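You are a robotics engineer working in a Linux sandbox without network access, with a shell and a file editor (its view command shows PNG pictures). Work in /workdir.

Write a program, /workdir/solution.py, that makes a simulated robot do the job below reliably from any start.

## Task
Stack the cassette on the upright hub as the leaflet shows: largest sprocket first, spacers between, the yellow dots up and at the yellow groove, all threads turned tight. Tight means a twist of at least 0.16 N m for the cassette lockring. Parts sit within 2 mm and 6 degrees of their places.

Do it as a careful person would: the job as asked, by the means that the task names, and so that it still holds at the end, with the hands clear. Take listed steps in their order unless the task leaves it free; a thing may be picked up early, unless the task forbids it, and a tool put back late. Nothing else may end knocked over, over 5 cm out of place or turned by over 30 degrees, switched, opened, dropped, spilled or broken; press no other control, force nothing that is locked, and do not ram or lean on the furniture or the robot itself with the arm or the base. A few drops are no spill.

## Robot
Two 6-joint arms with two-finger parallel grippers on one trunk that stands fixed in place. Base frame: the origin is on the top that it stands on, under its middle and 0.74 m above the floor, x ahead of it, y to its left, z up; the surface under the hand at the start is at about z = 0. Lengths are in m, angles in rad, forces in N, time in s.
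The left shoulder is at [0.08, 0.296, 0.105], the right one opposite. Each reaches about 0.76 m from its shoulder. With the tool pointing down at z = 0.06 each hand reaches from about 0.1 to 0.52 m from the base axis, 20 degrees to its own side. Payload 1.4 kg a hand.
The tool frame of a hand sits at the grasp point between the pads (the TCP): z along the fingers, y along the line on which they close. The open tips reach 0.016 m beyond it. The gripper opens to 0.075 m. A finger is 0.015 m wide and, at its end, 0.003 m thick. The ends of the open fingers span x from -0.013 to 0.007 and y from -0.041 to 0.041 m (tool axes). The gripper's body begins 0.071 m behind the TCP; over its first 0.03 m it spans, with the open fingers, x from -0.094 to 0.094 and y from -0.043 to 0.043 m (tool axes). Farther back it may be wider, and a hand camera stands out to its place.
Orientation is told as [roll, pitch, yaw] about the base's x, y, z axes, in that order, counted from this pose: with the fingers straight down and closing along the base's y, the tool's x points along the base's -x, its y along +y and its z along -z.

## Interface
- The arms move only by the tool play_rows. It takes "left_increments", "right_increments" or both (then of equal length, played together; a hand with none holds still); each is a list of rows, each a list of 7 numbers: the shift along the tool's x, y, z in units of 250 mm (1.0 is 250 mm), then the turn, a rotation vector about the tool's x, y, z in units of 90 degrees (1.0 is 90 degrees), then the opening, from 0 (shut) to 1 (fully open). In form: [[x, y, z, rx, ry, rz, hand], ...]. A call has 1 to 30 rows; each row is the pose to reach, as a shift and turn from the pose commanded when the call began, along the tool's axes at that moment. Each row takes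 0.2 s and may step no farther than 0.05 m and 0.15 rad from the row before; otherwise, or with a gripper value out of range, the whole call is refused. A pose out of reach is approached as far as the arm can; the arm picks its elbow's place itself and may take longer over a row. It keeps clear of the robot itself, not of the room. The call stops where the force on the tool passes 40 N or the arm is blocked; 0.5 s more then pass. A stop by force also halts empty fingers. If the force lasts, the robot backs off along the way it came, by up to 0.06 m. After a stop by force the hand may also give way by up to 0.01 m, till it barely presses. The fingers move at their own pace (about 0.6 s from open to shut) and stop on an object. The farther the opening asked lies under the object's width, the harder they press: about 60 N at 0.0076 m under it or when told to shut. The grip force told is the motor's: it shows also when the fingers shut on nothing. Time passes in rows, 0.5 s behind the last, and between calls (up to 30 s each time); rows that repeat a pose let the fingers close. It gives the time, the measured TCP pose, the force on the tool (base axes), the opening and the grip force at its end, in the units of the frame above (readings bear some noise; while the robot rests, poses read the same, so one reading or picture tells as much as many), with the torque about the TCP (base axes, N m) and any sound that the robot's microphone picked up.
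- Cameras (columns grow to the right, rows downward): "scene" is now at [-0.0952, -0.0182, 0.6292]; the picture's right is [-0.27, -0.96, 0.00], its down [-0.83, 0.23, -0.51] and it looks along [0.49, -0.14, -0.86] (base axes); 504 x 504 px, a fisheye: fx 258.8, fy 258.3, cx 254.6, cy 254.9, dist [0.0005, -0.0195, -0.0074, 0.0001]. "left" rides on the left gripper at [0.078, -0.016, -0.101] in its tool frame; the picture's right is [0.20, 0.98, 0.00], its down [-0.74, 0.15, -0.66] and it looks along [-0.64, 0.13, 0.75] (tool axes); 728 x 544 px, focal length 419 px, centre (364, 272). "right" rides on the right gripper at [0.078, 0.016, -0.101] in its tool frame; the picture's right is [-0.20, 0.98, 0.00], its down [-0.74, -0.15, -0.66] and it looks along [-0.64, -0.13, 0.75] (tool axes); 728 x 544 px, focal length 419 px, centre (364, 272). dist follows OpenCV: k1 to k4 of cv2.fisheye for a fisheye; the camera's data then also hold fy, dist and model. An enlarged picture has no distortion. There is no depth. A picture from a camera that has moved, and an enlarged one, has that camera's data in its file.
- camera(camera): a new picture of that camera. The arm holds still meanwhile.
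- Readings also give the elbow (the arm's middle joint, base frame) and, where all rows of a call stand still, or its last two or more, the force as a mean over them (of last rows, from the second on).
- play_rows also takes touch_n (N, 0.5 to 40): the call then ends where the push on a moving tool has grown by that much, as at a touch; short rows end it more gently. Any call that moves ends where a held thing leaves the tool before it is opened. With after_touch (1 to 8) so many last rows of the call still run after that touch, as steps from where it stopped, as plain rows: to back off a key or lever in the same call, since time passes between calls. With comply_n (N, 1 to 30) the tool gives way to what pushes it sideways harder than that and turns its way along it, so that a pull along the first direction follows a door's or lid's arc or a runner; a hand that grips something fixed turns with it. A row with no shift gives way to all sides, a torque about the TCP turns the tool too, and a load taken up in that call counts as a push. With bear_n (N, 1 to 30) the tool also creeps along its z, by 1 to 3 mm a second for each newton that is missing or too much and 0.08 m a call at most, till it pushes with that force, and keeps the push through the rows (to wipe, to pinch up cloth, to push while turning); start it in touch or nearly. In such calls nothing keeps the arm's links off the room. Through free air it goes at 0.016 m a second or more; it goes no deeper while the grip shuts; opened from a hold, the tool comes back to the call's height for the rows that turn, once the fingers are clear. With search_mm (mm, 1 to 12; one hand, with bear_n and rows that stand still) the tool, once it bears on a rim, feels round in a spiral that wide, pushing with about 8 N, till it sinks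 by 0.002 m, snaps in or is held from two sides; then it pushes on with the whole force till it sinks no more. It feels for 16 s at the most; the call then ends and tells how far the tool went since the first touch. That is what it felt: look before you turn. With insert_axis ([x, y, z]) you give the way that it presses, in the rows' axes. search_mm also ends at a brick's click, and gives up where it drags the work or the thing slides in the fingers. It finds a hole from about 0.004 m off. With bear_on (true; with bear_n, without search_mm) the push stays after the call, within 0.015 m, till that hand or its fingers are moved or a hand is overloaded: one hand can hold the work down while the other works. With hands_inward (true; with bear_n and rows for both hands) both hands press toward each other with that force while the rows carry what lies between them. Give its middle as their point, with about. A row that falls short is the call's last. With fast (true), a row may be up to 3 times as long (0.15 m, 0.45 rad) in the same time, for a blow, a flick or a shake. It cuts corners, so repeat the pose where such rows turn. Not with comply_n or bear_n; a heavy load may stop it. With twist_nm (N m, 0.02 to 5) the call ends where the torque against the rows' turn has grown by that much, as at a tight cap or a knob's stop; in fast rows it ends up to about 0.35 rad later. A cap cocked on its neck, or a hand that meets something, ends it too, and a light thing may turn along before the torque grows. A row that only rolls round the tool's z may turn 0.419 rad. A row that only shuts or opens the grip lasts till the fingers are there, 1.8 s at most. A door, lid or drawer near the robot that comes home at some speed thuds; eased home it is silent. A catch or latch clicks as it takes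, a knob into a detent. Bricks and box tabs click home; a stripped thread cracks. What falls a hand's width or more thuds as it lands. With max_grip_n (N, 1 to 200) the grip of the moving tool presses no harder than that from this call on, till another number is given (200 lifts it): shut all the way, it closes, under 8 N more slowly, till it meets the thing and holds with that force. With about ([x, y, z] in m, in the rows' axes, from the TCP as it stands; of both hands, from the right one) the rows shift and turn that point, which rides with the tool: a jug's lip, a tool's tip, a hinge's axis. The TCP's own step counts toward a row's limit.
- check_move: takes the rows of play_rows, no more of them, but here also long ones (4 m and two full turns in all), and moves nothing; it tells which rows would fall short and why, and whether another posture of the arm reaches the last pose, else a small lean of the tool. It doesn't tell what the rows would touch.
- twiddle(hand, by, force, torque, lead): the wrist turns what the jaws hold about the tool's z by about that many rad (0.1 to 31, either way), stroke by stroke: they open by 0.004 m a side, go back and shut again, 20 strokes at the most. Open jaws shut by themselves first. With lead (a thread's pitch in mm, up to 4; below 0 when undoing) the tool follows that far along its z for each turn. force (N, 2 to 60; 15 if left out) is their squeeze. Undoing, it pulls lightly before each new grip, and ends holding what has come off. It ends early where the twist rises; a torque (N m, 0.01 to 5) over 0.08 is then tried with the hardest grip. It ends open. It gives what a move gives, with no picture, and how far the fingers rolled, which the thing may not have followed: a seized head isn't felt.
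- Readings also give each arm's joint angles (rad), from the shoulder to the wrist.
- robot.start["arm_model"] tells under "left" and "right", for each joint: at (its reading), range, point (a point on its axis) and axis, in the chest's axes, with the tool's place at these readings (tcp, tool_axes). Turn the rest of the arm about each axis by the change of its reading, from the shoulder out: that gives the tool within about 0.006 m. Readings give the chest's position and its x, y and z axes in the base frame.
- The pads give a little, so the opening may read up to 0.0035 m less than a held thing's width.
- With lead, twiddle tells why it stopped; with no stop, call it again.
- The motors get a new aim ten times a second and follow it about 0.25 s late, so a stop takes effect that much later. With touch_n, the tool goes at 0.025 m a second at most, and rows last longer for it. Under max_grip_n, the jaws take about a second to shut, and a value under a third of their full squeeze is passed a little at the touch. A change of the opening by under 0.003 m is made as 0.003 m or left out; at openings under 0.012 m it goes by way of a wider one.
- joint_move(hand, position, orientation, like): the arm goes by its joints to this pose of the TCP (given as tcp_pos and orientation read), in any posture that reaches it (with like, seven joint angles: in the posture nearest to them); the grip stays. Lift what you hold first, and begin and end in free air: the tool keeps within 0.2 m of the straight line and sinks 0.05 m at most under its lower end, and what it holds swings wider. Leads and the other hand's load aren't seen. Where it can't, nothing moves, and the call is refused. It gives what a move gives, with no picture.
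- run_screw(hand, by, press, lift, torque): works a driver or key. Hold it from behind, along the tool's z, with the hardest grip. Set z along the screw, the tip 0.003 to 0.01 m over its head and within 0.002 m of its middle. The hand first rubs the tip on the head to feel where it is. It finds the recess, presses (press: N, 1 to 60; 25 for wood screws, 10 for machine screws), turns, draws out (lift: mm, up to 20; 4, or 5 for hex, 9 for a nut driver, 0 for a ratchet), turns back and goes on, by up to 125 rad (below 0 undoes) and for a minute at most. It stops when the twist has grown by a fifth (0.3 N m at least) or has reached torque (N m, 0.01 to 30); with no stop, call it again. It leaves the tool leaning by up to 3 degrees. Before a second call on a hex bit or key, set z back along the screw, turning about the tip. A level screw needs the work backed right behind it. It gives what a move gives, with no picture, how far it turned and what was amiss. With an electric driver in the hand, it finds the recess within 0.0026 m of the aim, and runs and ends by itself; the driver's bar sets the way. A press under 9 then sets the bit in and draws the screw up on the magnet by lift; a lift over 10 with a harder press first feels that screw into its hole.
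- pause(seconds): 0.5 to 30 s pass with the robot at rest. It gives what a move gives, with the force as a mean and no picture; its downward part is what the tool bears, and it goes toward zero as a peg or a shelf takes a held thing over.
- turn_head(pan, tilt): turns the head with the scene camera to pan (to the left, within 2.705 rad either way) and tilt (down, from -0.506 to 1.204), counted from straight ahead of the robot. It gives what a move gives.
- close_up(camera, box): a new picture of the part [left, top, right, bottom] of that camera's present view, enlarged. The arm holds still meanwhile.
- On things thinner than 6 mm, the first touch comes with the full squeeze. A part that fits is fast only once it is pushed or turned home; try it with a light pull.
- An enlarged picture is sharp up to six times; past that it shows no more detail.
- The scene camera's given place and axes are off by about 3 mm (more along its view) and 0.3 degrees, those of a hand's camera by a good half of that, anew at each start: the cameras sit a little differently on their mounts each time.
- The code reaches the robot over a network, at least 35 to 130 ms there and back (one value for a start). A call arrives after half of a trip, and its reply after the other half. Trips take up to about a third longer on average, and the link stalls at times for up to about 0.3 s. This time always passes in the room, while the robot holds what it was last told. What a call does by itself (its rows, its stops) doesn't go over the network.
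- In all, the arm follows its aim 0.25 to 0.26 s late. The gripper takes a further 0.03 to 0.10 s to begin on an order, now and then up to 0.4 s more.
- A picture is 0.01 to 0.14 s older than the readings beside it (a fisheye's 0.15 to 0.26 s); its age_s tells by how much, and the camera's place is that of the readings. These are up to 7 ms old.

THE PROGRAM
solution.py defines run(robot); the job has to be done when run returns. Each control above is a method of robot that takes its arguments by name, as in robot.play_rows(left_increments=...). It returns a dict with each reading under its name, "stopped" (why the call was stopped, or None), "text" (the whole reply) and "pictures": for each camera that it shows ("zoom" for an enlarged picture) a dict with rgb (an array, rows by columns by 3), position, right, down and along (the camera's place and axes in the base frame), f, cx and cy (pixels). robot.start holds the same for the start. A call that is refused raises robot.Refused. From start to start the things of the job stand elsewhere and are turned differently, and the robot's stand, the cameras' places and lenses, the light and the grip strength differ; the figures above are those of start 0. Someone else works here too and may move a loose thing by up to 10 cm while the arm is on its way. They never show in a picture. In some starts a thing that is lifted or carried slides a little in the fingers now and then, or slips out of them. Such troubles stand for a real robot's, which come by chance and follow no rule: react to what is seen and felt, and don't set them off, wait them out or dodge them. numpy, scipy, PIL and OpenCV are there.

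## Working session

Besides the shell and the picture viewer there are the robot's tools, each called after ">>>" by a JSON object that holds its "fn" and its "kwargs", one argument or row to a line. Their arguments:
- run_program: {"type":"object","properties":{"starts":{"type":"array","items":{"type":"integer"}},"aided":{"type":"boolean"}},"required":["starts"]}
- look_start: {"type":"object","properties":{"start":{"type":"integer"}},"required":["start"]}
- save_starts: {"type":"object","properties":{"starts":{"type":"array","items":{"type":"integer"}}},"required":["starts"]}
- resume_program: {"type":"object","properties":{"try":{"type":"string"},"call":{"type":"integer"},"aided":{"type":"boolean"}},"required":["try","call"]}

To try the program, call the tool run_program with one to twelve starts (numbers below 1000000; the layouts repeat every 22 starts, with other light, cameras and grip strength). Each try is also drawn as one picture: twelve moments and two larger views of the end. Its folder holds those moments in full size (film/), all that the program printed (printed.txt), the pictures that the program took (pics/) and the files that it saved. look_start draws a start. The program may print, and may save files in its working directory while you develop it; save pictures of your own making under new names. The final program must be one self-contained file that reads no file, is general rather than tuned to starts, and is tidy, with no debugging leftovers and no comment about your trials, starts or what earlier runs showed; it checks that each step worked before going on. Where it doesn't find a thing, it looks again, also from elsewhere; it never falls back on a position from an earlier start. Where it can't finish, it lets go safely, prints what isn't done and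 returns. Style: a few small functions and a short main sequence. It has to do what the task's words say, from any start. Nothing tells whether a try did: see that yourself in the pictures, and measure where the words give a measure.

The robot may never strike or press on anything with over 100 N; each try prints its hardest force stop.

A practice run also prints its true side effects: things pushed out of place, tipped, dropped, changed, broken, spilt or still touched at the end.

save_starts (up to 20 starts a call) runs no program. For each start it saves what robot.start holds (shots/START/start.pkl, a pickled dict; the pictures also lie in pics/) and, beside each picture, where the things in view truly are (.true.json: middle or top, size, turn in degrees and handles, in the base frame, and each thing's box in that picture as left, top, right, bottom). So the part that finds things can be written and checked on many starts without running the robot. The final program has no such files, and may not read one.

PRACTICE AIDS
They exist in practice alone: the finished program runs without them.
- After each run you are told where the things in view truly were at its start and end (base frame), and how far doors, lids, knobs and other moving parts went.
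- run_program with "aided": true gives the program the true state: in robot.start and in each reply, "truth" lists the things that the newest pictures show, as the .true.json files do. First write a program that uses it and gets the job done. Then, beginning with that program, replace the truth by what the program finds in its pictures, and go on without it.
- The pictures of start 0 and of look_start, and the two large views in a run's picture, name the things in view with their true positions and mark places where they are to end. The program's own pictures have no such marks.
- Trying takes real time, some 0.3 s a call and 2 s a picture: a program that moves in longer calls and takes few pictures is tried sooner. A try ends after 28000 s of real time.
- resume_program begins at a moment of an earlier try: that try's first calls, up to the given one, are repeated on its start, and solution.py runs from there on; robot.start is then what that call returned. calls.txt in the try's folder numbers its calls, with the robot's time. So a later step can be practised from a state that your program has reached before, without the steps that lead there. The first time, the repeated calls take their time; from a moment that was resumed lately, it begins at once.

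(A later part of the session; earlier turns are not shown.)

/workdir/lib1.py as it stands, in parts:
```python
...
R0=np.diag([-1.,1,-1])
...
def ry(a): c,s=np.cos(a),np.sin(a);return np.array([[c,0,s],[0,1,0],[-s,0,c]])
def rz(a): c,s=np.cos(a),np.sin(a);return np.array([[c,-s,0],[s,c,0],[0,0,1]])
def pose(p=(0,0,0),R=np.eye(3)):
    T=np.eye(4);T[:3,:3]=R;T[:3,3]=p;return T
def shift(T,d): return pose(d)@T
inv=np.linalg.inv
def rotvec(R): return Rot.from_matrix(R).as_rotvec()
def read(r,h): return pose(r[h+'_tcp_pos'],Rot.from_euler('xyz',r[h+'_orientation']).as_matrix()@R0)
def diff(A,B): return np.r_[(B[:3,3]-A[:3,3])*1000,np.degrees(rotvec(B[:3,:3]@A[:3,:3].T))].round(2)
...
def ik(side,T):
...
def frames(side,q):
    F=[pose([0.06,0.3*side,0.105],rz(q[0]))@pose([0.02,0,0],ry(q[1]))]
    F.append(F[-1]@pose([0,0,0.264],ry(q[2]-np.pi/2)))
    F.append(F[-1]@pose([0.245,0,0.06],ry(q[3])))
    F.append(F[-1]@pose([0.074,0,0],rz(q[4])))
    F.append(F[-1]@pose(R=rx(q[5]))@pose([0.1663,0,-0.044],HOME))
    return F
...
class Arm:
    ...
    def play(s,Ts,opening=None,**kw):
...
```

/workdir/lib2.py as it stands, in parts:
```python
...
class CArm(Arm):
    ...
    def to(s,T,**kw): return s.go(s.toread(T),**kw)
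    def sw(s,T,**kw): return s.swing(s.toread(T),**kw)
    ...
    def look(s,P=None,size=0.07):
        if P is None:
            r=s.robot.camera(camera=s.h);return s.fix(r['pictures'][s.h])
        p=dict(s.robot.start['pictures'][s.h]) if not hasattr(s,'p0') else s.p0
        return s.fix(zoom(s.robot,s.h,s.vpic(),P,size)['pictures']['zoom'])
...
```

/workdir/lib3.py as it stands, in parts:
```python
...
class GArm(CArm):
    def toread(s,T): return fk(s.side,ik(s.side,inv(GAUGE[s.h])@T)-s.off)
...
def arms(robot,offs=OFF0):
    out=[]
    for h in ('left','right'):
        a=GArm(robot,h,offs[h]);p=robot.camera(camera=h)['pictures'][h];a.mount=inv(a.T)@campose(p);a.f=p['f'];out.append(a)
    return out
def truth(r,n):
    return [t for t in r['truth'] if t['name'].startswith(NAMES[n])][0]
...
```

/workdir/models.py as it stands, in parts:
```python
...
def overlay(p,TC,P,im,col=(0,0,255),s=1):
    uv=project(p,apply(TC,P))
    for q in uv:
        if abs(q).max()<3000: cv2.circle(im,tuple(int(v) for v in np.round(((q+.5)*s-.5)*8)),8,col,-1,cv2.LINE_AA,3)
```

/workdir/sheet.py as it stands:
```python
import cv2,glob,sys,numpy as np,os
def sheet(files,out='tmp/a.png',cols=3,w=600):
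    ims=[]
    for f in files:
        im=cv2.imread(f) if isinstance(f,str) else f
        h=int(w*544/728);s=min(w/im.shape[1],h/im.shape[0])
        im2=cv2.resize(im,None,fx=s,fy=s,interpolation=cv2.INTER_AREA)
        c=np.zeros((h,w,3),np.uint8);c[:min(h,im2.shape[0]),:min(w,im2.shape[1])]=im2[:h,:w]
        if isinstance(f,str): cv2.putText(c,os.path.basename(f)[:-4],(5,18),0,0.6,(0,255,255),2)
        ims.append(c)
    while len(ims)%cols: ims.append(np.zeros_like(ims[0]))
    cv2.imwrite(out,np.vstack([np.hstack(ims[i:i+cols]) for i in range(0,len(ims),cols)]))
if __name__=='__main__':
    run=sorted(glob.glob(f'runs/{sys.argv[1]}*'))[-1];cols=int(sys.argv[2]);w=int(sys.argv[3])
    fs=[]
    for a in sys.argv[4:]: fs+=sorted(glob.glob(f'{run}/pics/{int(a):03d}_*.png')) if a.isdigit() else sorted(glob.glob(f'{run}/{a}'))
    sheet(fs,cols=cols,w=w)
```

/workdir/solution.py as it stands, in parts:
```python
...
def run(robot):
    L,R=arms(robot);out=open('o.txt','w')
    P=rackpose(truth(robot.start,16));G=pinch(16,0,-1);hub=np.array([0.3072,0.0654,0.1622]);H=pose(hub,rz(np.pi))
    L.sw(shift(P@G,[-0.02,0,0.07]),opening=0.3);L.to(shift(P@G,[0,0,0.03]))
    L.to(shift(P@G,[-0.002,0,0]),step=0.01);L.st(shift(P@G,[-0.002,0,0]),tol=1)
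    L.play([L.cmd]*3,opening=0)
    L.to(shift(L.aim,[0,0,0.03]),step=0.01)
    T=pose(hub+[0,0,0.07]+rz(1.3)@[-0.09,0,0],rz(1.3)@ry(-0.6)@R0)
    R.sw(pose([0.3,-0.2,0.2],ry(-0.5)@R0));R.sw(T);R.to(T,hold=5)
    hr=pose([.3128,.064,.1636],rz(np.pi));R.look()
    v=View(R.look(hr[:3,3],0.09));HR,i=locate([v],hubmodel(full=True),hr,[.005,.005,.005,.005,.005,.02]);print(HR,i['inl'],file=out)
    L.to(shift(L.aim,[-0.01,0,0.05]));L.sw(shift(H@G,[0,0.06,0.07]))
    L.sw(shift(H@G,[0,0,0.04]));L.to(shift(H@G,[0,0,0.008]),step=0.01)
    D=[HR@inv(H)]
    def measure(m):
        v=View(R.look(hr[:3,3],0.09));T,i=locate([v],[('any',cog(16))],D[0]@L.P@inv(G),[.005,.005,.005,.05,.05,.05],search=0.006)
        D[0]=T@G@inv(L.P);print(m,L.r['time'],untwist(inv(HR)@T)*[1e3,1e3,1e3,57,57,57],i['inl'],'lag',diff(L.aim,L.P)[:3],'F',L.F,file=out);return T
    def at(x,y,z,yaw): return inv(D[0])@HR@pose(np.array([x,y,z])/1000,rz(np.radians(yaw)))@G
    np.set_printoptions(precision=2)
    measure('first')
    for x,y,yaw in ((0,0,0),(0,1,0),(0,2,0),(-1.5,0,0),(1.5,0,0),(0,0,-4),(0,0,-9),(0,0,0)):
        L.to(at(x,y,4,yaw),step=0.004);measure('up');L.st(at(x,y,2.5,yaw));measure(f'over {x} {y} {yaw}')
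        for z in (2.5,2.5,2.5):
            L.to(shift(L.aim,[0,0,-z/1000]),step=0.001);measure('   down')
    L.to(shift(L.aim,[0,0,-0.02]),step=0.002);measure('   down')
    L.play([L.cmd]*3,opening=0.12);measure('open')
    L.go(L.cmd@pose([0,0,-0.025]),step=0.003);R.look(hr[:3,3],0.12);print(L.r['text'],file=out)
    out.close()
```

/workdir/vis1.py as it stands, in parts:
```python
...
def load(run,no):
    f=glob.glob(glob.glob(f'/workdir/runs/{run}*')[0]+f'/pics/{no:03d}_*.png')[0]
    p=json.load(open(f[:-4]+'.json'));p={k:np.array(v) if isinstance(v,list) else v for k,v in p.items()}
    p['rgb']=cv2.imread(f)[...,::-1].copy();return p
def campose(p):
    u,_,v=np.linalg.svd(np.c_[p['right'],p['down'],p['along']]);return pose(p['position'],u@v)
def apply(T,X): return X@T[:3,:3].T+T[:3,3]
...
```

```bash
cd /workdir && head -50 runs/015_start0/o.txt
```

```text
[[-0.9996 -0.0277  0.0076  0.3114]
 [ 0.0277 -0.9996 -0.0053  0.0661]
 [ 0.0077 -0.0051  1.      0.1632]
 [ 0.      0.      0.      1.    ]] 0.97
first 25.1 [-0.12  2.43  6.88 -0.21  0.68  0.75] 0.8 lag [-0.16  0.06 -1.14] F [-0.4  0.5  1. ]
up 26.3 [ 0.9   0.73  2.78 -0.49 -0.03  0.21] 0.79 lag [-0.5  -0.47 -1.07] F [-0.3 -0.2  0. ]
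over 0 0 0 31.5 [-1.08 -1.06  2.6  -0.03 -0.01  0.42] 0.78 lag [ 1.01  1.2  -2.58] F [-0.7  0.4  1.4]
   down 32.9 [-1.14 -0.7   2.51  0.26  0.09  0.42] 0.82 lag [0.22 0.14 0.22] F [-0.4  0.7  1.1]
   down 34.3 [-1.3  -0.33  0.6   0.57  0.15  0.51] 0.82 lag [ 0.4  -0.03  0.73] F [0.5 0.6 0.2]
   down 35.7 [-1.44 -0.65  0.63  1.34  0.6   0.58] 0.81 lag [ 0.47 -0.05  3.  ] F [-1.3  0.5  1.3]
up 36.9 [-0.15 -0.54  1.39 -0.39 -0.06  0.09] 0.8 lag [ 0.3   1.58 -2.75] F [ 0.6 -0.5 -0.8]
over 0 1 0 42.2 [-0.22 -0.32  0.11 -0.17 -0.23  0.28] 0.86 lag [-0.22  0.52 -1.85] F [ 1.3  0.3 -2.6]
   down 43.6 [-0.42 -0.11  0.17  0.06 -0.1   0.34] 0.84 lag [0.07 0.34 0.44] F [ 0.2 -0.2  0.4]
   down 45.1 [-0.66 -0.48 -0.65  0.42 -0.03  0.59] 0.83 lag [0.25 0.78 1.95] F [ 0.1 -1.  -0.3]
   down 46.5 [-0.55 -0.25 -1.78  0.73  0.09  0.58] 0.8 lag [0.54 1.21 3.15] F [ 0.4 -0.6  1.1]
up 47.9 [-0.63 -0.32 -2.01 -1.18 -0.62  0.48] 0.82 lag [ 0.75  1.99 -5.31] F [ 0.3 -3.1 -2.7]
over 0 2 0 53.3 [-0.01  2.52  4.81 -0.08  0.19 -0.28] 0.81 lag [ 0.06 -0.7  -0.06] F [-0.1 -2.3 -1.6]
   down 54.7 [ 0.13  1.62  1.83 -0.31  0.1  -0.3 ] 0.81 lag [-0.24 -0.31  0.26] F [-1.  -2.  -0.5]
   down 56.1 [-0.18  2.21  0.49 -0.02  0.16 -0.29] 0.82 lag [-0.24 -0.68  0.89] F [0.1 0.5 0.2]
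   down 57.5 [-0.04  2.24  0.77  0.64  0.44 -0.35] 0.82 lag [-0.16 -0.43  3.38] F [-0.1  0.   1.2]
up 58.8 [-0.51  0.06  1.19 -0.66 -0.14  0.01] 0.82 lag [-0.72 -0.33 -2.47] F [-1.4 -1.2 -3.2]
over -1.5 0 0 64.2 [-2.59 -0.17  2.95  0.24  0.04  0.08] 0.81 lag [-0.58 -0.35  0.65] F [ 0.2 -0.3 -0.7]
   down 65.6 [-2.6  -0.86  0.41  0.28  0.04  0.12] 0.85 lag [-0.39  0.47  0.97] F [-0.5 -0.5  1.4]
   down 67.1 [-2.76 -0.33  0.59  0.89  0.31  0.12] 0.83 lag [-0.2  -0.28  3.27] F [0.1 0.3 0.5]
   down 68.5 [-2.91  0.04  0.85  1.68  0.63  0.12] 0.81 lag [-0.12 -0.81  5.67] F [ 0.8 -0.4  1.8]
up 69.9 [ 1.25 -1.35  1.52 -0.25  0.01  0.1 ] 0.82 lag [-0.25  0.94 -2.34] F [ 0.3  0.2 -0.8]
over 1.5 0 0 72.6 [ 1.62  0.43  2.52  0.1  -0.01  0.08] 0.8 lag [-0.66 -0.1   0.2 ] F [0.5 1.3 0.4]
   down 74.0 [1.63 0.19 0.35 0.27 0.05 0.02] 0.82 lag [-0.07  0.52  0.62] F [-1.1  0.8  1.5]
   down 75.4 [ 1.98  0.67  0.63  1.27  0.41 -0.25] 0.84 lag [-1.07 -0.18  3.29] F [-0.4  0.6  2. ]
   down 76.8 [ 1.94  1.01  0.84  1.78  0.57 -0.24] 0.83 lag [-0.69 -0.14  5.78] F [0.2 0.9 1.7]
up 78.2 [ 1.22  0.03  3.32 -0.38 -0.37 -3.88] 0.82 lag [-0.9   0.09 -0.27] F [ 0.4 -2.  -1.7]
over 0 0 -4 83.5 [-0.41 -0.57  0.5  -0.28 -0.32 -3.78] 0.86 lag [-0.3   0.7  -2.41] F [ 0.4 -0.3 -1.9]
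   down 84.9 [-0.58 -0.33  0.41 -0.04 -0.22 -3.75] 0.83 lag [-0.31  0.23 -0.5 ] F [ 0.  -0.4  0.8]
   down 86.3 [-0.85 -0.25 -0.15  0.3  -0.08 -3.66] 0.84 lag [-0.32 -0.04  1.21] F [0.1 0.6 1.5]
   down 87.7 [-0.81 -0.24 -0.13  0.88  0.15 -3.61] 0.87 lag [-0.34  0.03  3.4 ] F [-0.2  0.9  0.8]
up 89.1 [ 2.83  1.    4.26 -0.11  0.08 -9.15] 0.85 lag [-1.53 -0.18  0.58] F [ 0.  -1.3 -1.4]
over 0 0 -9 94.2 [-0.77  0.34  2.96  0.19  0.01 -8.86] 0.8 lag [-0.38 -0.1  -0.77] F [-0.6  1.1  1.7]
   down 95.6 [-0.79 -0.08  0.89  0.1  -0.04 -8.93] 0.85 lag [-0.47 -0.3   0.05] F [-0.1  0.8  0.5]
   down 97.0 [-0.98 -0.29  0.16  0.61  0.21 -8.89] 0.85 lag [-0.49 -0.04  1.66] F [-0.8  0.4 -0.1]
   down 98.4 [-1.01 -0.39  0.18  1.04  0.45 -8.86] 0.87 lag [-0.61  0.    3.96] F [-0.9 -0.2  0.4]
up 99.9 [-0.2  -1.91  1.98 -0.49 -0.15  0.38] 0.82 lag [-0.62  1.18 -2.11] F [1.  0.2 1. ]
over 0 0 0 101.8 [ 0.6   0.94  2.73 -0.09 -0.08 -0.15] 0.82 lag [-0.84  1.27 -1.51] F [-0.1 -0.2  0.3]
   down 103.2 [ 0.29  2.12  1.52  0.13 -0.01 -0.29] 0.82 lag [-0.95  0.01 -0.2 ] F [0.3 0.3 0.4]
   down 104.6 [ 0.24  2.04  0.54  0.54  0.15 -0.26] 0.84 lag [-0.66 -0.06  1.5 ] F [0.1 0.7 1. ]
   down 106.1 [ 0.26  2.6   0.77  1.17  0.4  -0.36] 0.83 lag [-0.38 -0.31  4.  ] F [-0.5  1.1  0.7]
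```

```bash
cd /workdir && python - <<'E'
s=open('solution.py').read()
i=s.index("    for x,y,yaw in");j=s.index("    L.play([L.cmd]*3,opening=0.12)")
s=s[:i]+'''    def wiggle(z0,z1,r0,r1,n=30,per=6,yaw=0):
        C=L.aim@inv(G)
        L.play([L.toread(C@pose([np.interp(k,[0,n],[r0,r1])*np.cos(k*2*np.pi/per)/1000*(k<n),np.interp(k,[0,n],[r0,r1])*np.sin(k*2*np.pi/per)/1000*(k<n),np.interp(k,[0,n/3,n],[0,z0,z1])/1000],rz(np.radians(yaw)*np.sin(k*2*np.pi/n*2)))@G) for k in range(1,n+1)])
    for x,y,yaw in ((0,0,0),(0,2,0),(-2,0,0),(2,0,0),(0,-3,0),(0,0,-4),(0,0,-7),(0,0,-12),(0,0,20),(0,0,0)):
        L.to(at(0,0,10,yaw),step=0.004);measure('up');L.to(at(x,y,3,yaw),step=0.002);measure(f'over {x} {y} {yaw}')
        wiggle(-6,-7,1,4);measure('   wiggled')
        wiggle(-2,-6,2,1,15);measure('   down')
    wiggle(-5,-15,1,1);measure('   down')
'''+s[j:]
open('solution.py','w').write(s)
E
```

```text
(no output)
```

>>> {"fn": "run_program", "kwargs": {
  "starts": [0],
  "aided": true
}}

```text
start 0: the program crashed; ended at 56 s after 35 calls; force stops 0; side effects: cs cog is still touched; picture: runs/016_start0/film.png
truly, at the start (base frame, m): thirty six tooth sprocket middle [0.486, 0.287, 0.086], turned 95.0 degrees; thirty two tooth sprocket middle [0.448, 0.283, 0.078], turned 95.0 degrees; sprocket spacer middle [0.42, -0.158, 0.027], turned -95.0 degrees; twenty eight tooth sprocket middle [0.41, 0.28, 0.07], turned 95.0 degrees; sprocket spacer middle [0.414, -0.229, 0.027], turned -95.0 degrees; twenty four tooth sprocket middle [0.372, 0.277, 0.062], turned 95.0 degrees; sprocket spacer middle [0.408, -0.301, 0.027], turned -95.0 degrees; twenty one tooth sprocket middle [0.333, 0.274, 0.056], turned 95.0 degrees; sprocket spacer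 middle [0.402, -0.373, 0.027], turned -95.0 degrees; eighteen tooth sprocket middle [0.295, 0.27, 0.05], turned 95.0 degrees; sixteen tooth sprocket middle [0.257, 0.267, 0.046], turned 95.0 degrees; fourteen tooth sprocket middle [0.273, -0.086, 0.025], turned -95.0 degrees; sprocket spacer middle [0.341, -0.26, 0.027], turned -95.0 degrees; twelve tooth sprocket middle [0.266, -0.175, 0.025], turned -95.0 degrees; sprocket spacer middle [0.335, -0.331, 0.027], turned -95.0 degrees; eleven tooth sprocket middle [0.259, -0.26, 0.026], turned -95.0 degrees
truly, at the end (base frame, m): thirty six tooth sprocket middle [0.486, 0.287, 0.086], turned 95.0 degrees; thirty two tooth sprocket middle [0.448, 0.283, 0.078], turned 95.0 degrees; twenty eight tooth sprocket middle [0.41, 0.28, 0.07], turned 95.0 degrees; twenty four tooth sprocket middle [0.372, 0.277, 0.062], turned 95.0 degrees; twenty one tooth sprocket middle [0.333, 0.272, 0.057], turned 95.0 degrees; eighteen tooth sprocket middle [0.295, 0.27, 0.05], turned 95.0 degrees; sixteen tooth sprocket middle [0.31, 0.065, 0.155], turned -91.0 degrees; fourteen tooth sprocket middle [0.273, -0.086, 0.025], turned -95.0 degrees; twelve tooth sprocket middle [0.266, -0.175, 0.025], turned -95.0 degrees; eleven tooth sprocket middle [0.259, -0.26, 0.026], turned -95.0 degrees; cassette lockring middle [0.252, -0.345, 0.025], turned -95.0 degrees; sprocket board middle [0.371, 0.277, 0.014], turned -85.0 degrees; spacer board middle [0.334, -0.223, 0.015], turned -95.0 degrees; cassette leaflet middle [0.617, -0.059, 0.133], turned -86.0 degrees; amber reflector middle [0.35, 0.473, 0.039], turned -90.0 degrees; dust cap middle [0.285, 0.495, 0.022], turned -90.0 degrees
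time: 55.6
left_tcp_pos: [0.2756, 0.0637, 0.1528]
left_orientation: [-1.531, -0.159, 1.536]
left_wrist_force: [4.0, -5.3, -4.8]
left_ft_torque: [-0.01, 0.06, 0.4]
left_gripper_width: 0.0007
left_gripper_force: 58.6
left_joint angles: [1.306, -0.278, 0.0, 2.899, -0.918, 2.845, 1.539]
left_elbow: [0.0459, 0.35, 0.3591]
right_tcp_pos: [0.2921, -0.0211, 0.2317]
right_orientation: [-0.072, -0.59, 1.441
Traceback (most recent call last):
  File "solution.py", line 27, in run
    L.to(at(0,0,10,yaw),step=0.004);measure('up');L.to(at(x,y,3,yaw),step=0.002);measure(f'over {x} {y} {yaw}')
    ~~~~^^^^^^^^^^^^^^^^^^^^^^^^^^^
  File "/workdir/lib2.py", line 13, in to
    def to(s,T,**kw): return s.go(s.toread(T),**kw)
                             ~~~~^^^^^^^^^^^^^^^^^^
  File "/workdir/lib1.py", line 66, in go
    return s.play(Ts,**kw)
           ~~~~~~^^^^^^^^^
  File "/workdir/lib1.py", line 58, in play
    if np.linalg.norm(diff(s.cmd,s.T)[:3])>15: print(s.r['text'][:400]);raise RuntimeError('short')
                                                                        ^^^^^^^^^^^^^^^^^^^^^^^^^^^
RuntimeError: short
```

```bash
cd /workdir && head -48 runs/016_start0/o.txt | tail -n +5 | grep -v '^up'
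```

```text
first 26.1 [ 0.56  3.03  7.78 -0.16  0.71  0.51] 0.81 lag [ 0.23  0.47 -0.25] F [-0.3  0.3  1.8]
over 0 0 0 28.9 [ 0.02  0.34  2.81 -0.39  0.    0.14] 0.84 lag [ 0.26 -0.15 -0.29] F [-1.1  0.   2.3]
   wiggled 35.7 [-0.59 -0.4  -1.18  0.82  0.32  0.04] 0.83 lag [-0.26 -0.03  2.84] F [-1.3  1.   1. ]
   down 39.5 [-0.48 -0.12 -1.64  2.31  0.81  0.51] 0.82 lag [ 0.36 -0.19  7.44] F [-1.4 -0.4  2. ]
over 0 2 0 42.9 [-1.22  2.08  2.89 -0.17 -0.06  0.02] 0.85 lag [ 0.16 -0.24  0.23] F [-0.5  1.1  0.7]
   wiggled 49.8 [-0.72 -0.22 -2.22  0.52  0.16  0.56] 0.83 lag [0.2  1.66 1.67] F [-3.5  1.3  1.6]
   down 53.6 [-0.54  0.11 -8.56  0.31  0.06  0.8 ] 0.73 lag [0.26 1.78 1.45] F [-0.6  0.3  1.6]
```

```bash
cd /workdir && cat >> lib3.py <<'E'
def jac(side,q,P):
    F=frames(side,q);A=[(np.array([0.06,0.3*side,0]),Z)]+[(F[f][:3,3],F[f][:3,a]) for f,a in ((0,1),(1,1),(2,1),(3,2),(3,0))]
    return np.array([np.r_[np.cross(a,P-o),a] for o,a in A]).T
E
python - <<'E'
s=open('/workdir/solution.py').read()
i=s.index("    def wiggle");
s=s[:i]+'''    log=[]
    L.to(at(0,0,10,0),step=0.004);measure('up');L.to(at(0,3,2,0),step=0.002);measure('over')
    for k in range(6):
        L.to(shift(L.aim,[0,0,-0.0023]),step=0.001,hold=4);log.append((L.cmd,L.T,L.F,L.r['left_ft_torque']))
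    L.to(at(0,0,10,0),step=0.004)
    T=pose([0.34,0.2,0.05],R0)
    L.to(shift(L.aim,[0,0,0.03]));L.sw(pose([0.2,0.2,0.2],rz(-0.5)@ry(-0.7)@R0))
    pickle.dump(log,open('log.pkl','wb'))
    log=[]
    R.sw(pose([0.25,-0.05,0.25],rz(0.8)@ry(-0.6)@R0),opening=0)
    for T,d in ((pose([0.3128,0.064,0.185],rz(0.9)@ry(-0.6)@R0)@pose([0,0.012,0]),[0,0,-1]),(pose([0.3128,0.02,0.15],rz(0.9)@ry(-0.6)@R0),[0,1,0]),(pose([0.27,0.054,0.15],rz(0.9)@ry(-0.6)@R0),[1,0,0])):
        R.to(shift(T,[0,0,0.04]));R.to(T)
        for k in range(16):
            R.to(shift(R.aim,np.array(d)*0.0025),step=0.001,hold=4);log.append((R.cmd,R.T,R.F,R.r['right_ft_torque']))
            if np.linalg.norm(diff(R.cmd,R.T)[:3])>10 or np.linalg.norm(R.F)>15: break
        R.to(T);R.to(shift(T,[0,0,0.04]))
    pickle.dump(log,open('log2.pkl','wb'))
'''
open('/workdir/solution.py','w').write(s)
E
```

```text
(no output)
```

>>> {"fn": "run_program", "kwargs": {
  "starts": [0],
  "aided": true
}}

```text
start 0: the program ran to its end; ended at 119 s after 72 calls; force stops 0; side effects: cs cog is still touched; picture: runs/017_start0/film.png
truly, at the start (base frame, m): thirty six tooth sprocket middle [0.486, 0.287, 0.086], turned 95.0 degrees; thirty two tooth sprocket middle [0.448, 0.283, 0.078], turned 95.0 degrees; sprocket spacer middle [0.42, -0.158, 0.027], turned -95.0 degrees; twenty eight tooth sprocket middle [0.41, 0.28, 0.07], turned 95.0 degrees; sprocket spacer middle [0.414, -0.229, 0.027], turned -95.0 degrees; twenty four tooth sprocket middle [0.372, 0.277, 0.062], turned 95.0 degrees; sprocket spacer middle [0.408, -0.301, 0.027], turned -95.0 degrees; twenty one tooth sprocket middle [0.333, 0.274, 0.056], turned 95.0 degrees; sprocket spacer middle [0.402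, -0.373, 0.027], turned -95.0 degrees; eighteen tooth sprocket middle [0.295, 0.27, 0.05], turned 95.0 degrees; sixteen tooth sprocket middle [0.257, 0.267, 0.046], turned 95.0 degrees; fourteen tooth sprocket middle [0.273, -0.086, 0.025], turned -95.0 degrees; sprocket spacer middle [0.341, -0.26, 0.027], turned -95.0 degrees; twelve tooth sprocket middle [0.266, -0.175, 0.025], turned -95.0 degrees; sprocket spacer middle [0.335, -0.331, 0.027], turned -95.0 degrees; eleven tooth sprocket middle [0.259, -0.26, 0.026], turned -95.0 degrees
truly, at the end (base frame, m): thirty six tooth sprocket middle [0.486, 0.287, 0.086], turned 95.0 degrees; thirty two tooth sprocket middle [0.448, 0.283, 0.078], turned 95.0 degrees; twenty eight tooth sprocket middle [0.41, 0.28, 0.07], turned 95.0 degrees; twenty four tooth sprocket middle [0.372, 0.277, 0.062], turned 95.0 degrees; twenty one tooth sprocket middle [0.333, 0.273, 0.057], turned 95.0 degrees; eighteen tooth sprocket middle [0.295, 0.27, 0.05], turned 95.0 degrees; sixteen tooth sprocket middle [0.219, 0.189, 0.17], turned 152.0 degrees; fourteen tooth sprocket middle [0.273, -0.086, 0.025], turned -95.0 degrees; twelve tooth sprocket middle [0.266, -0.175, 0.025], turned -95.0 degrees; eleven tooth sprocket middle [0.259, -0.26, 0.026], turned -95.0 degrees; cassette lockring middle [0.252, -0.345, 0.025], turned -95.0 degrees; sprocket board middle [0.371, 0.277, 0.014], turned -85.0 degrees; small pedal bearing middle [0.225, 0.469, 0.023], turned -90.0 degrees; spacer board middle [0.334, -0.223, 0.015], turned -95.0 degrees; amber reflector middle [0.35, 0.473, 0.039], turned -90.0 degrees; dust cap middle [0.285, 0.495, 0.022], turned -90.0 degrees
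```

```bash
cd /workdir && python - <<'E'
from lib3 import *
np.set_printoptions(precision=2)
for f,side in (('log',1),('log2',-1)):
    X=[];Y=[]
    for C,T,F,M in pickle.load(open(f'runs/017_start0/{f}.pkl','rb')):
        q=ik(side,T);dq=q-ik(side,C);tau=jac(side,q,T[:3,3]).T@np.r_[F,M]
        if np.linalg.norm(diff(C,T)[:3])>3: print(diff(C,T)[:3],F,(dq*1000).round(0),tau);X.append(dq);Y.append(tau)
    X=np.array(X);Y=np.array(Y);print((X*Y).sum(0)/(X*X).sum(0))
E
```

```text
[-0.04 -1.41  3.11] [0.5 0.6 0.7] [ -1.   1.  -4. -17.  -2.  11.] [ 0.26 -0.17 -0.09 -0.07  0.14  0.02]
[ 0.46 -1.3   5.74] [-0.9  0.   1.8] [  2.  -5.  -5. -19.  -4.  12.] [-0.2  -0.45 -0.48 -0.24 -0.02 -0.03]
[ 0.26 -1.29  8.07] [-0.3 -0.7  1.8] [  1.  -6.  -5. -33.  -4.  12.] [-0.25 -0.38 -0.62 -0.23 -0.16  0.  ]
[ 0.15 -2.18 10.5 ] [-0.5  0.2  2.2] [ -1. -10. -10. -31.  -2.   6.] [-0.05 -0.53 -0.54 -0.28  0.04  0.  ]
[ 0.25 -1.97 12.93] [ 0.6 -0.4  4. ] [  0.  -9.  -8. -51.  -3.   9.] [ 0.06 -0.96 -1.26 -0.57 -0.05 -0.06]
[-149.02   73.09   93.8     9.61   10.07   -1.27]
[1.09 0.41 3.21] [1.  1.2 1.2] [ -1.   0. -11.   4.  -1.  -1.] [-0.06 -0.39 -0.68 -0.45 -0.02 -0.02]
[0.91 0.52 5.51] [0.6 0.1 3.6] [  0.  -3. -13.   5.  -3.  -0.] [-0.2  -1.47 -1.28 -0.4  -0.09 -0.02]
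[0.92 0.44 7.92] [-0.1 -0.5  2.6] [ -1. -10. -11.   2.  -2.  -1.] [-0.11 -1.11 -0.78 -0.12 -0.06  0.  ]
[ 0.84  0.45 10.22] [0.3 0.8 5.1] [  0. -12. -16.   6.  -3.   0.] [ 0.11 -2.08 -1.89 -0.66 -0.01 -0.04]
[ 0.51 -3.26  1.39] [-0.4 -1.3  0.6] [-4. -7.  3.  6. -2. -6.] [-0.18 -0.38 -0.02  0.15 -0.05 -0.02]
[ 0.51 -5.66  1.57] [-0.4 -2.1  0. ] [ -6. -10.   4.  13.  -6.  -8.] [-0.37 -0.19  0.31  0.33 -0.13 -0.06]
[ 0.41 -7.96  1.65] [-1.  -3.4  0.2] [ -6. -13.   6.  19. -12.  -7.] [-0.53 -0.35  0.51  0.61 -0.18 -0.04]
[  0.41 -10.35   1.83] [-1.5 -3.8  0.7] [ -9. -14.   3.  30. -13. -10.] [-0.42 -0.51  0.54  0.78 -0.14 -0.07]
[-3.83 -0.84  0.22] [-2.2 -1.1 -0.5] [ 5. -5.  3.  9.  4.  3.] [0.48 0.   0.52 0.41 0.17 0.09]
[-6.12 -0.97  0.12] [-2.5 -1.5 -0.5] [  7. -11.  10.   8.   9.   3.] [0.53 0.02 0.66 0.56 0.17 0.03]
[-8.4  -0.9   0.02] [-2.9 -1.3  0.6] [  8. -10.   8.  15.  18.   3.] [ 0.72 -0.46  0.26  0.44  0.24  0.06]
[-10.89  -1.03   0.21] [-4.1 -2.5  0.5] [ 11. -10.   3.  26.  23.   5.] [ 0.84 -0.52  0.62  0.8   0.28  0.1 ]
[72.75 59.57 89.88 26.2  13.74  8.54]
```

```bash
cd /workdir
cat > solution.py <<'E'
import sys; sys.path.insert(0,'/workdir')
from see import *
def run(robot):
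    L,R=arms(robot);out=[]
    t=truth(robot.start,14);B=pose([*t['centre'][:2],0],rz(np.radians(t['yaw'])))
    for c,o in (((*SP[1],0.027),0.75),((0.09,0,0.025),0.85),((0.175,0,0.025),0.8),((0.26,0,0.028),0.75)):
        c=apply(B,np.array(c));T=pose(c,rz(np.radians(t['yaw']+90))@ry(-0.45)@R0)@pose([-0.003,0,-0.013])
        R.to(shift(T,[0,0,0.04]),opening=o);R.to(shift(T,[0,0,0.012]),hold=3)
        out.append((R.look(c,0.075),R.P,R.width));R.to(shift(T,[0,0,0.04]))
    pickle.dump(out,open('out.pkl','wb'))
E
```

```text
(no output)
```

>>> {"fn": "run_program", "kwargs": {
  "starts": [0],
  "aided": true
}}

```text
start 0: the program crashed; ended at 13 s after 15 calls; force stops 0; side effects: none; picture: runs/018_start0/film.png
truly, at the start (base frame, m): thirty six tooth sprocket middle [0.486, 0.287, 0.086], turned 95.0 degrees; thirty two tooth sprocket middle [0.448, 0.283, 0.078], turned 95.0 degrees; sprocket spacer middle [0.42, -0.158, 0.027], turned -95.0 degrees; twenty eight tooth sprocket middle [0.41, 0.28, 0.07], turned 95.0 degrees; sprocket spacer middle [0.414, -0.229, 0.027], turned -95.0 degrees; twenty four tooth sprocket middle [0.372, 0.277, 0.062], turned 95.0 degrees; sprocket spacer middle [0.408, -0.301, 0.027], turned -95.0 degrees; twenty one tooth sprocket middle [0.333, 0.274, 0.056], turned 95.0 degrees; sprocket spacer middle [0.402, -0.373, 0.027], turned -95.0 degrees; eighteen tooth sprocket middle [0.295, 0.27, 0.05], turned 95.0 degrees; sixteen tooth sprocket middle [0.257, 0.267, 0.046], turned 95.0 degrees; fourteen tooth sprocket middle [0.273, -0.086, 0.025], turned -95.0 degrees; sprocket spacer middle [0.341, -0.26, 0.027], turned -95.0 degrees; twelve tooth sprocket middle [0.266, -0.175, 0.025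], turned -95.0 degrees; sprocket spacer middle [0.335, -0.331, 0.027], turned -95.0 degrees; eleven tooth sprocket middle [0.259, -0.26, 0.026], turned -95.0 degrees
truly, at the end (base frame, m): thirty six tooth sprocket middle [0.486, 0.287, 0.086], turned 95.0 degrees; sprocket spacer middle [0.425, -0.086, 0.027], turned -95.0 degrees; thirty two tooth sprocket middle [0.448, 0.283, 0.078], turned 95.0 degrees; sprocket spacer middle [0.42, -0.158, 0.027], turned -95.0 degrees; twenty eight tooth sprocket middle [0.41, 0.28, 0.07], turned 95.0 degrees; sprocket spacer middle [0.414, -0.229, 0.027], turned -95.0 degrees; twenty four tooth sprocket middle [0.372, 0.277, 0.062], turned 95.0 degrees; sprocket spacer middle [0.408, -0.301, 0.027], turned -95.0 degrees; twenty one tooth sprocket middle [0.333, 0.274, 0.056], turned 95.0 degrees; sprocket spacer middle [0.402, -0.373, 0.027], turned -95.0 degrees; eighteen tooth sprocket middle [0.295, 0.27, 0.05], turned 95.0 degrees; sprocket spacer middle [0.353, -0.116, 0.027], turned -95.0 degrees; sixteen tooth sprocket middle [0.257, 0.267, 0.046], turned 95.0 degrees; sprocket spacer middle [0.347, -0.188, 0.027], turned -95.0 degrees; fourteen tooth sprocket middle [0.273, -0.086, 0.025], turned -95.0 degrees; sprocket spacer middle [0.341, -0.26, 0.027], turned -95.0 degrees
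time: 12.6
left_tcp_pos: [0.3877, 0.2207, 0.1285]
left_orientation: [0.002, 0.024, 0.0]
left_wrist_force: [0.5, -0.7, -0.3]
left_ft_torque: [0.01, -0.01, -0.02]
left_gripper_width: 0.0751
left_gripper_force: 0.1
left_joint angles: [0.208, 0.45, 0.0, 1.262, 1.454, 1.567, 0.209]
left_elbow: [0.192, 0.272, 0.3429]
right_tcp_pos: [0.2564, -0.2954, 0.0789]
right_orientation: [-0.056, -0.438, 0.054]
rig
Traceback (most recent call last):
  File "solution.py", line 8, in run
    R.to(shift(T,[0,0,0.04]),opening=o);R.to(shift(T,[0,0,0.012]),hold=3)
    ~~~~^^^^^^^^^^^^^^^^^^^^^^^^^^^^^^^
  File "/workdir/lib2.py", line 13, in to
    def to(s,T,**kw): return s.go(s.toread(T),**kw)
                             ~~~~^^^^^^^^^^^^^^^^^^
  File "/workdir/lib1.py", line 66, in go
    return s.play(Ts,**kw)
           ~~~~~~^^^^^^^^^
  File "/workdir/lib1.py", line 58, in play
    if np.linalg.norm(diff(s.cmd,s.T)[:3])>15: print(s.r['text'][:400]);raise RuntimeError('short')
                                                                        ^^^^^^^^^^^^^^^^^^^^^^^^^^^
RuntimeError: short
```

```bash
cd /workdir && python - <<'E'
from see import *
from sheet import sheet
ims=[]
for p,P,w in pickle.load(open('runs/018_start0/out.pkl','rb')):
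    im=cv2.resize((255*(p['rgb'][...,::-1]/255)**0.6).astype(np.uint8),None,fx=1.3,fy=1.3,interpolation=cv2.INTER_CUBIC)
    for s in (1,-1):
        X=[(.007,s*(w/2+t),.016-d) for d in (0,.005,.01,.015,.02) for t in (0,.003+.185*d)]+[(-.006-.9*d,s*w/2,.016-d) for d in (0,.005,.01,.015)]
        overlay(p,inv(campose(p))@P,np.array(X),im,s=1.3)
    ims.append(im)
sheet(ims,cols=2,w=946)
E
```

```text
Traceback (most recent call last):
  File "<stdin>", line 4, in <module>
FileNotFoundError: [Errno 2] No such file or directory: 'runs/018_start0/out.pkl'
```

View /workdir/tmp/a.png

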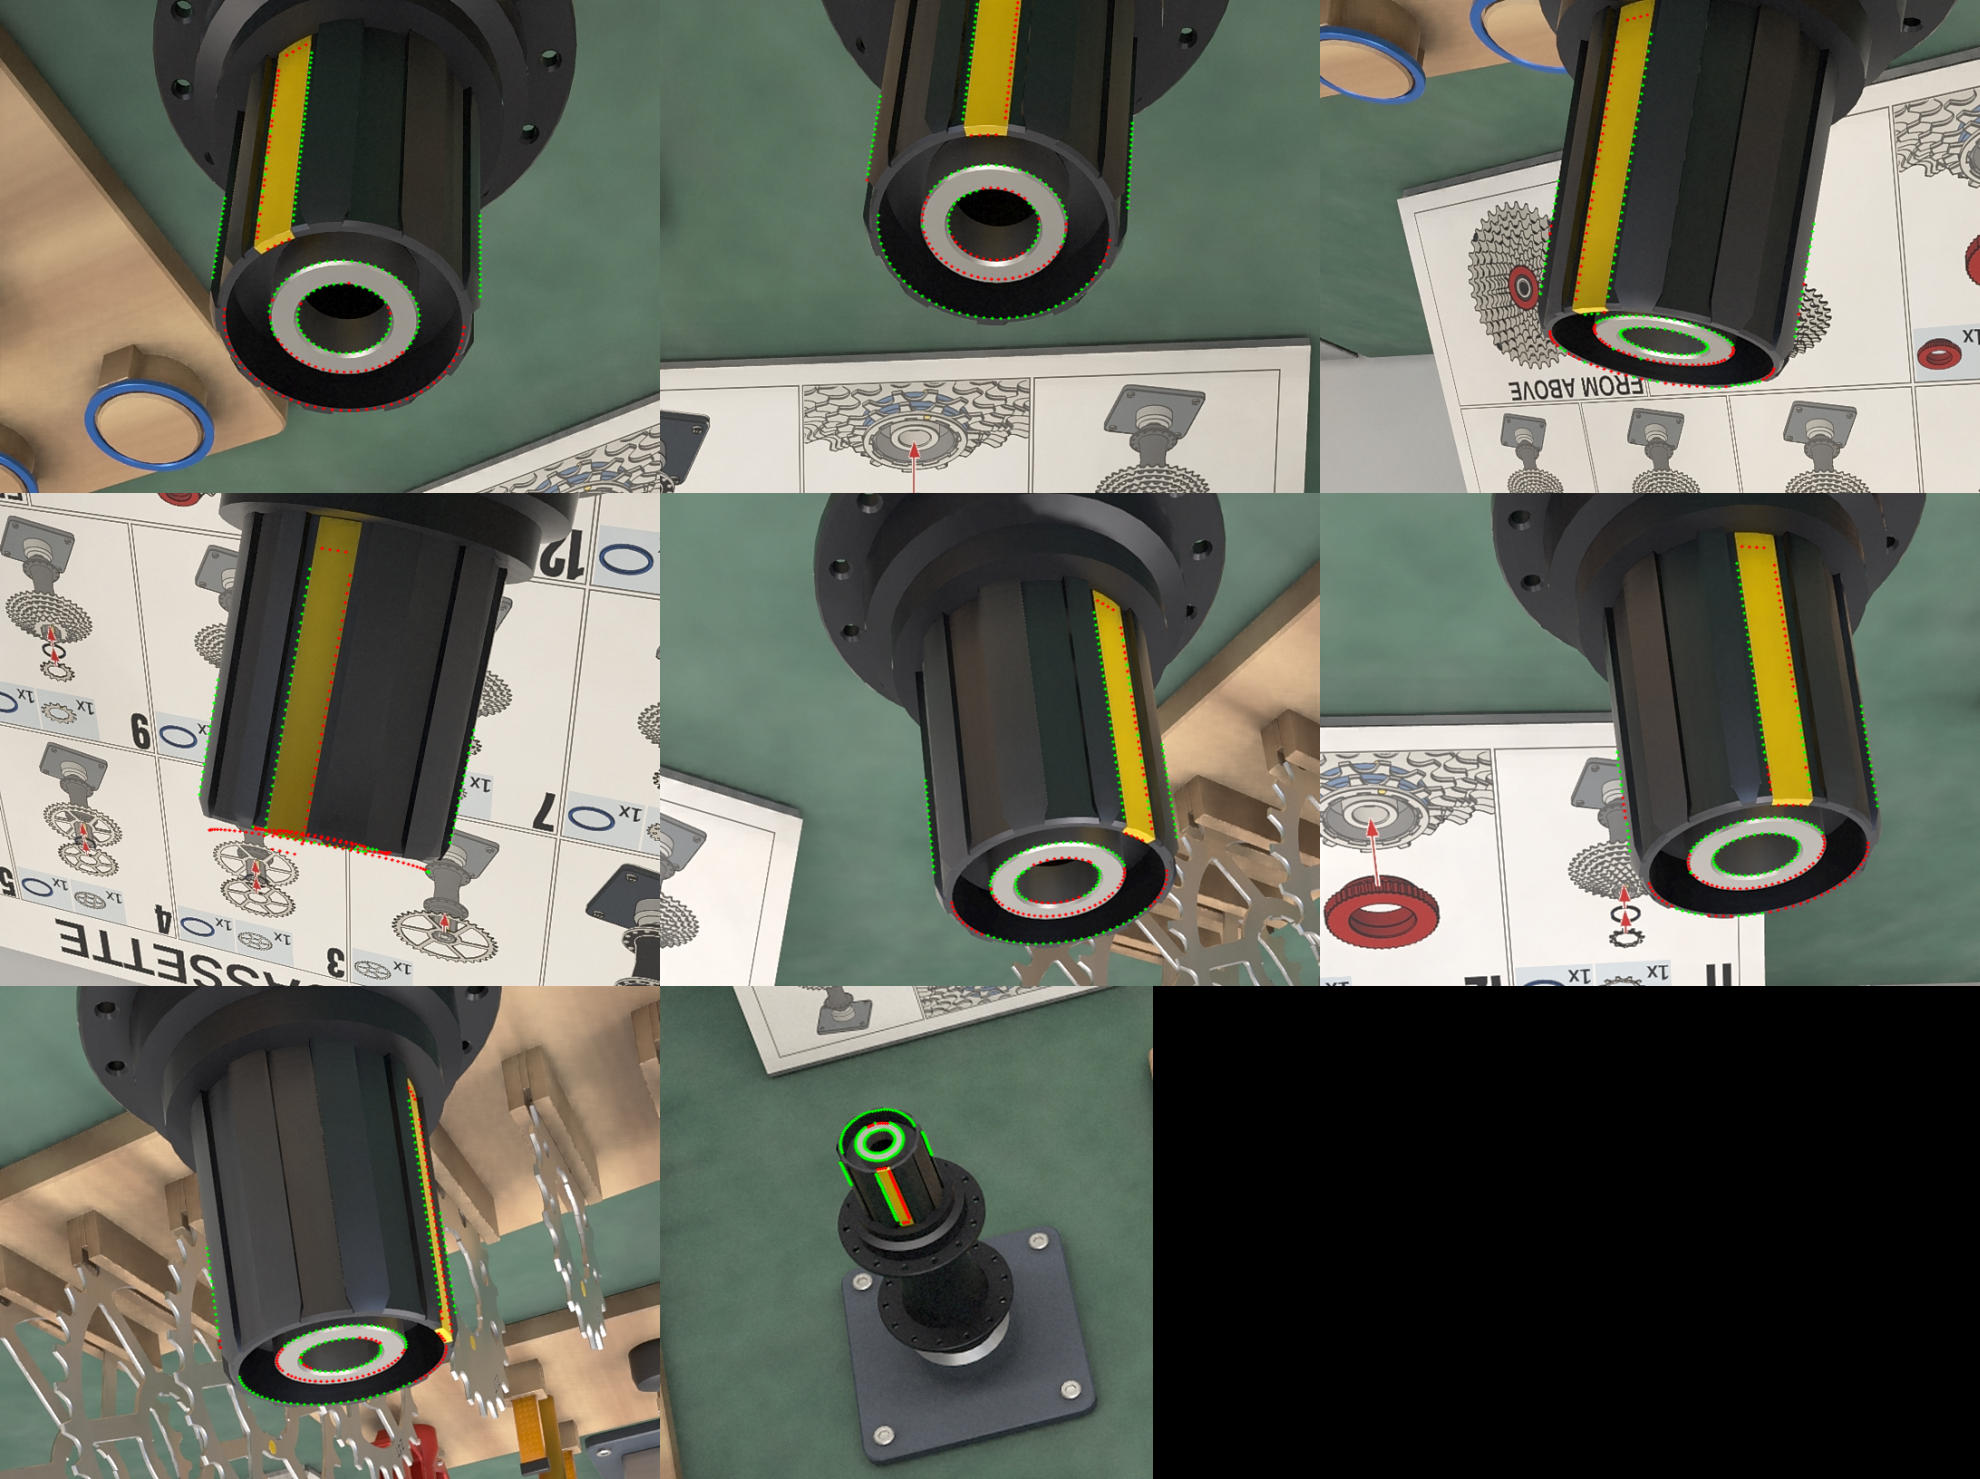

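```bash
cd /workdir && python - <<'E'
s=open('solution.py').read()
s=s.replace("        R.to(shift(T,[0,0,0.04]),opening=o)","""        if c[1]<-0.33:
            rows=lambda Ts:[[float(x) for x in (*(D[:3,3]/0.25),*(rotvec(D[:3,:3])/(np.pi/2)),1)] for D in [inv(R.cmd)@R.toread(t) for t in Ts]]
            r=robot.check_move(right_increments=rows([shift(T,[0,0,0.04]),T]));print({k:v for k,v in r.items() if k!='pictures'},ik(-1,T))
            r=robot.check_move(right_increments=rows([shift(T,[0.05,0.05,0.04])]));print({k:v for k,v in r.items() if k!='pictures'})
            T=pose(c,rz(np.radians(t['yaw']+90))@ry(-0.15)@R0)@pose([-0.003,0,-0.013])
        R.to(shift(T,[0,0,0.04]),opening=o)""")
open('solution.py','w').write(s)
s=open('lib1.py').read()
s=s.replace("print(s.r['text'][:400])","print([l for l in s.r['text'].split('\\n') if not l.startswith(('left_','right_','chest','head'))],s.r['stopped'])")
open('lib1.py','w').write(s)
E
cat > tmp/f1.py <<'E'
import sys; sys.path.insert(0,'/workdir')
from see import *
from sheet import sheet
ims=[]
for p,P,w in pickle.load(open('runs/019_start0/out.pkl','rb')):
    im=cv2.resize((255*(p['rgb'][...,::-1]/255)**0.6).astype(np.uint8),None,fx=1.3,fy=1.3,interpolation=cv2.INTER_CUBIC)
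    for s in (1,-1):
        X=[(.007,s*(w/2+t),.016-d) for d in (0,.005,.01,.015,.02) for t in (0,.003+.185*d)]+[(-.006-.9*d,s*w/2,.016-d) for d in (0,.005,.01,.015)]
        overlay(p,inv(campose(p))@P,np.array(X),im,s=1.3)
    ims.append(im)
sheet(ims,cols=2,w=900)
E
```

```text
(no output)
```

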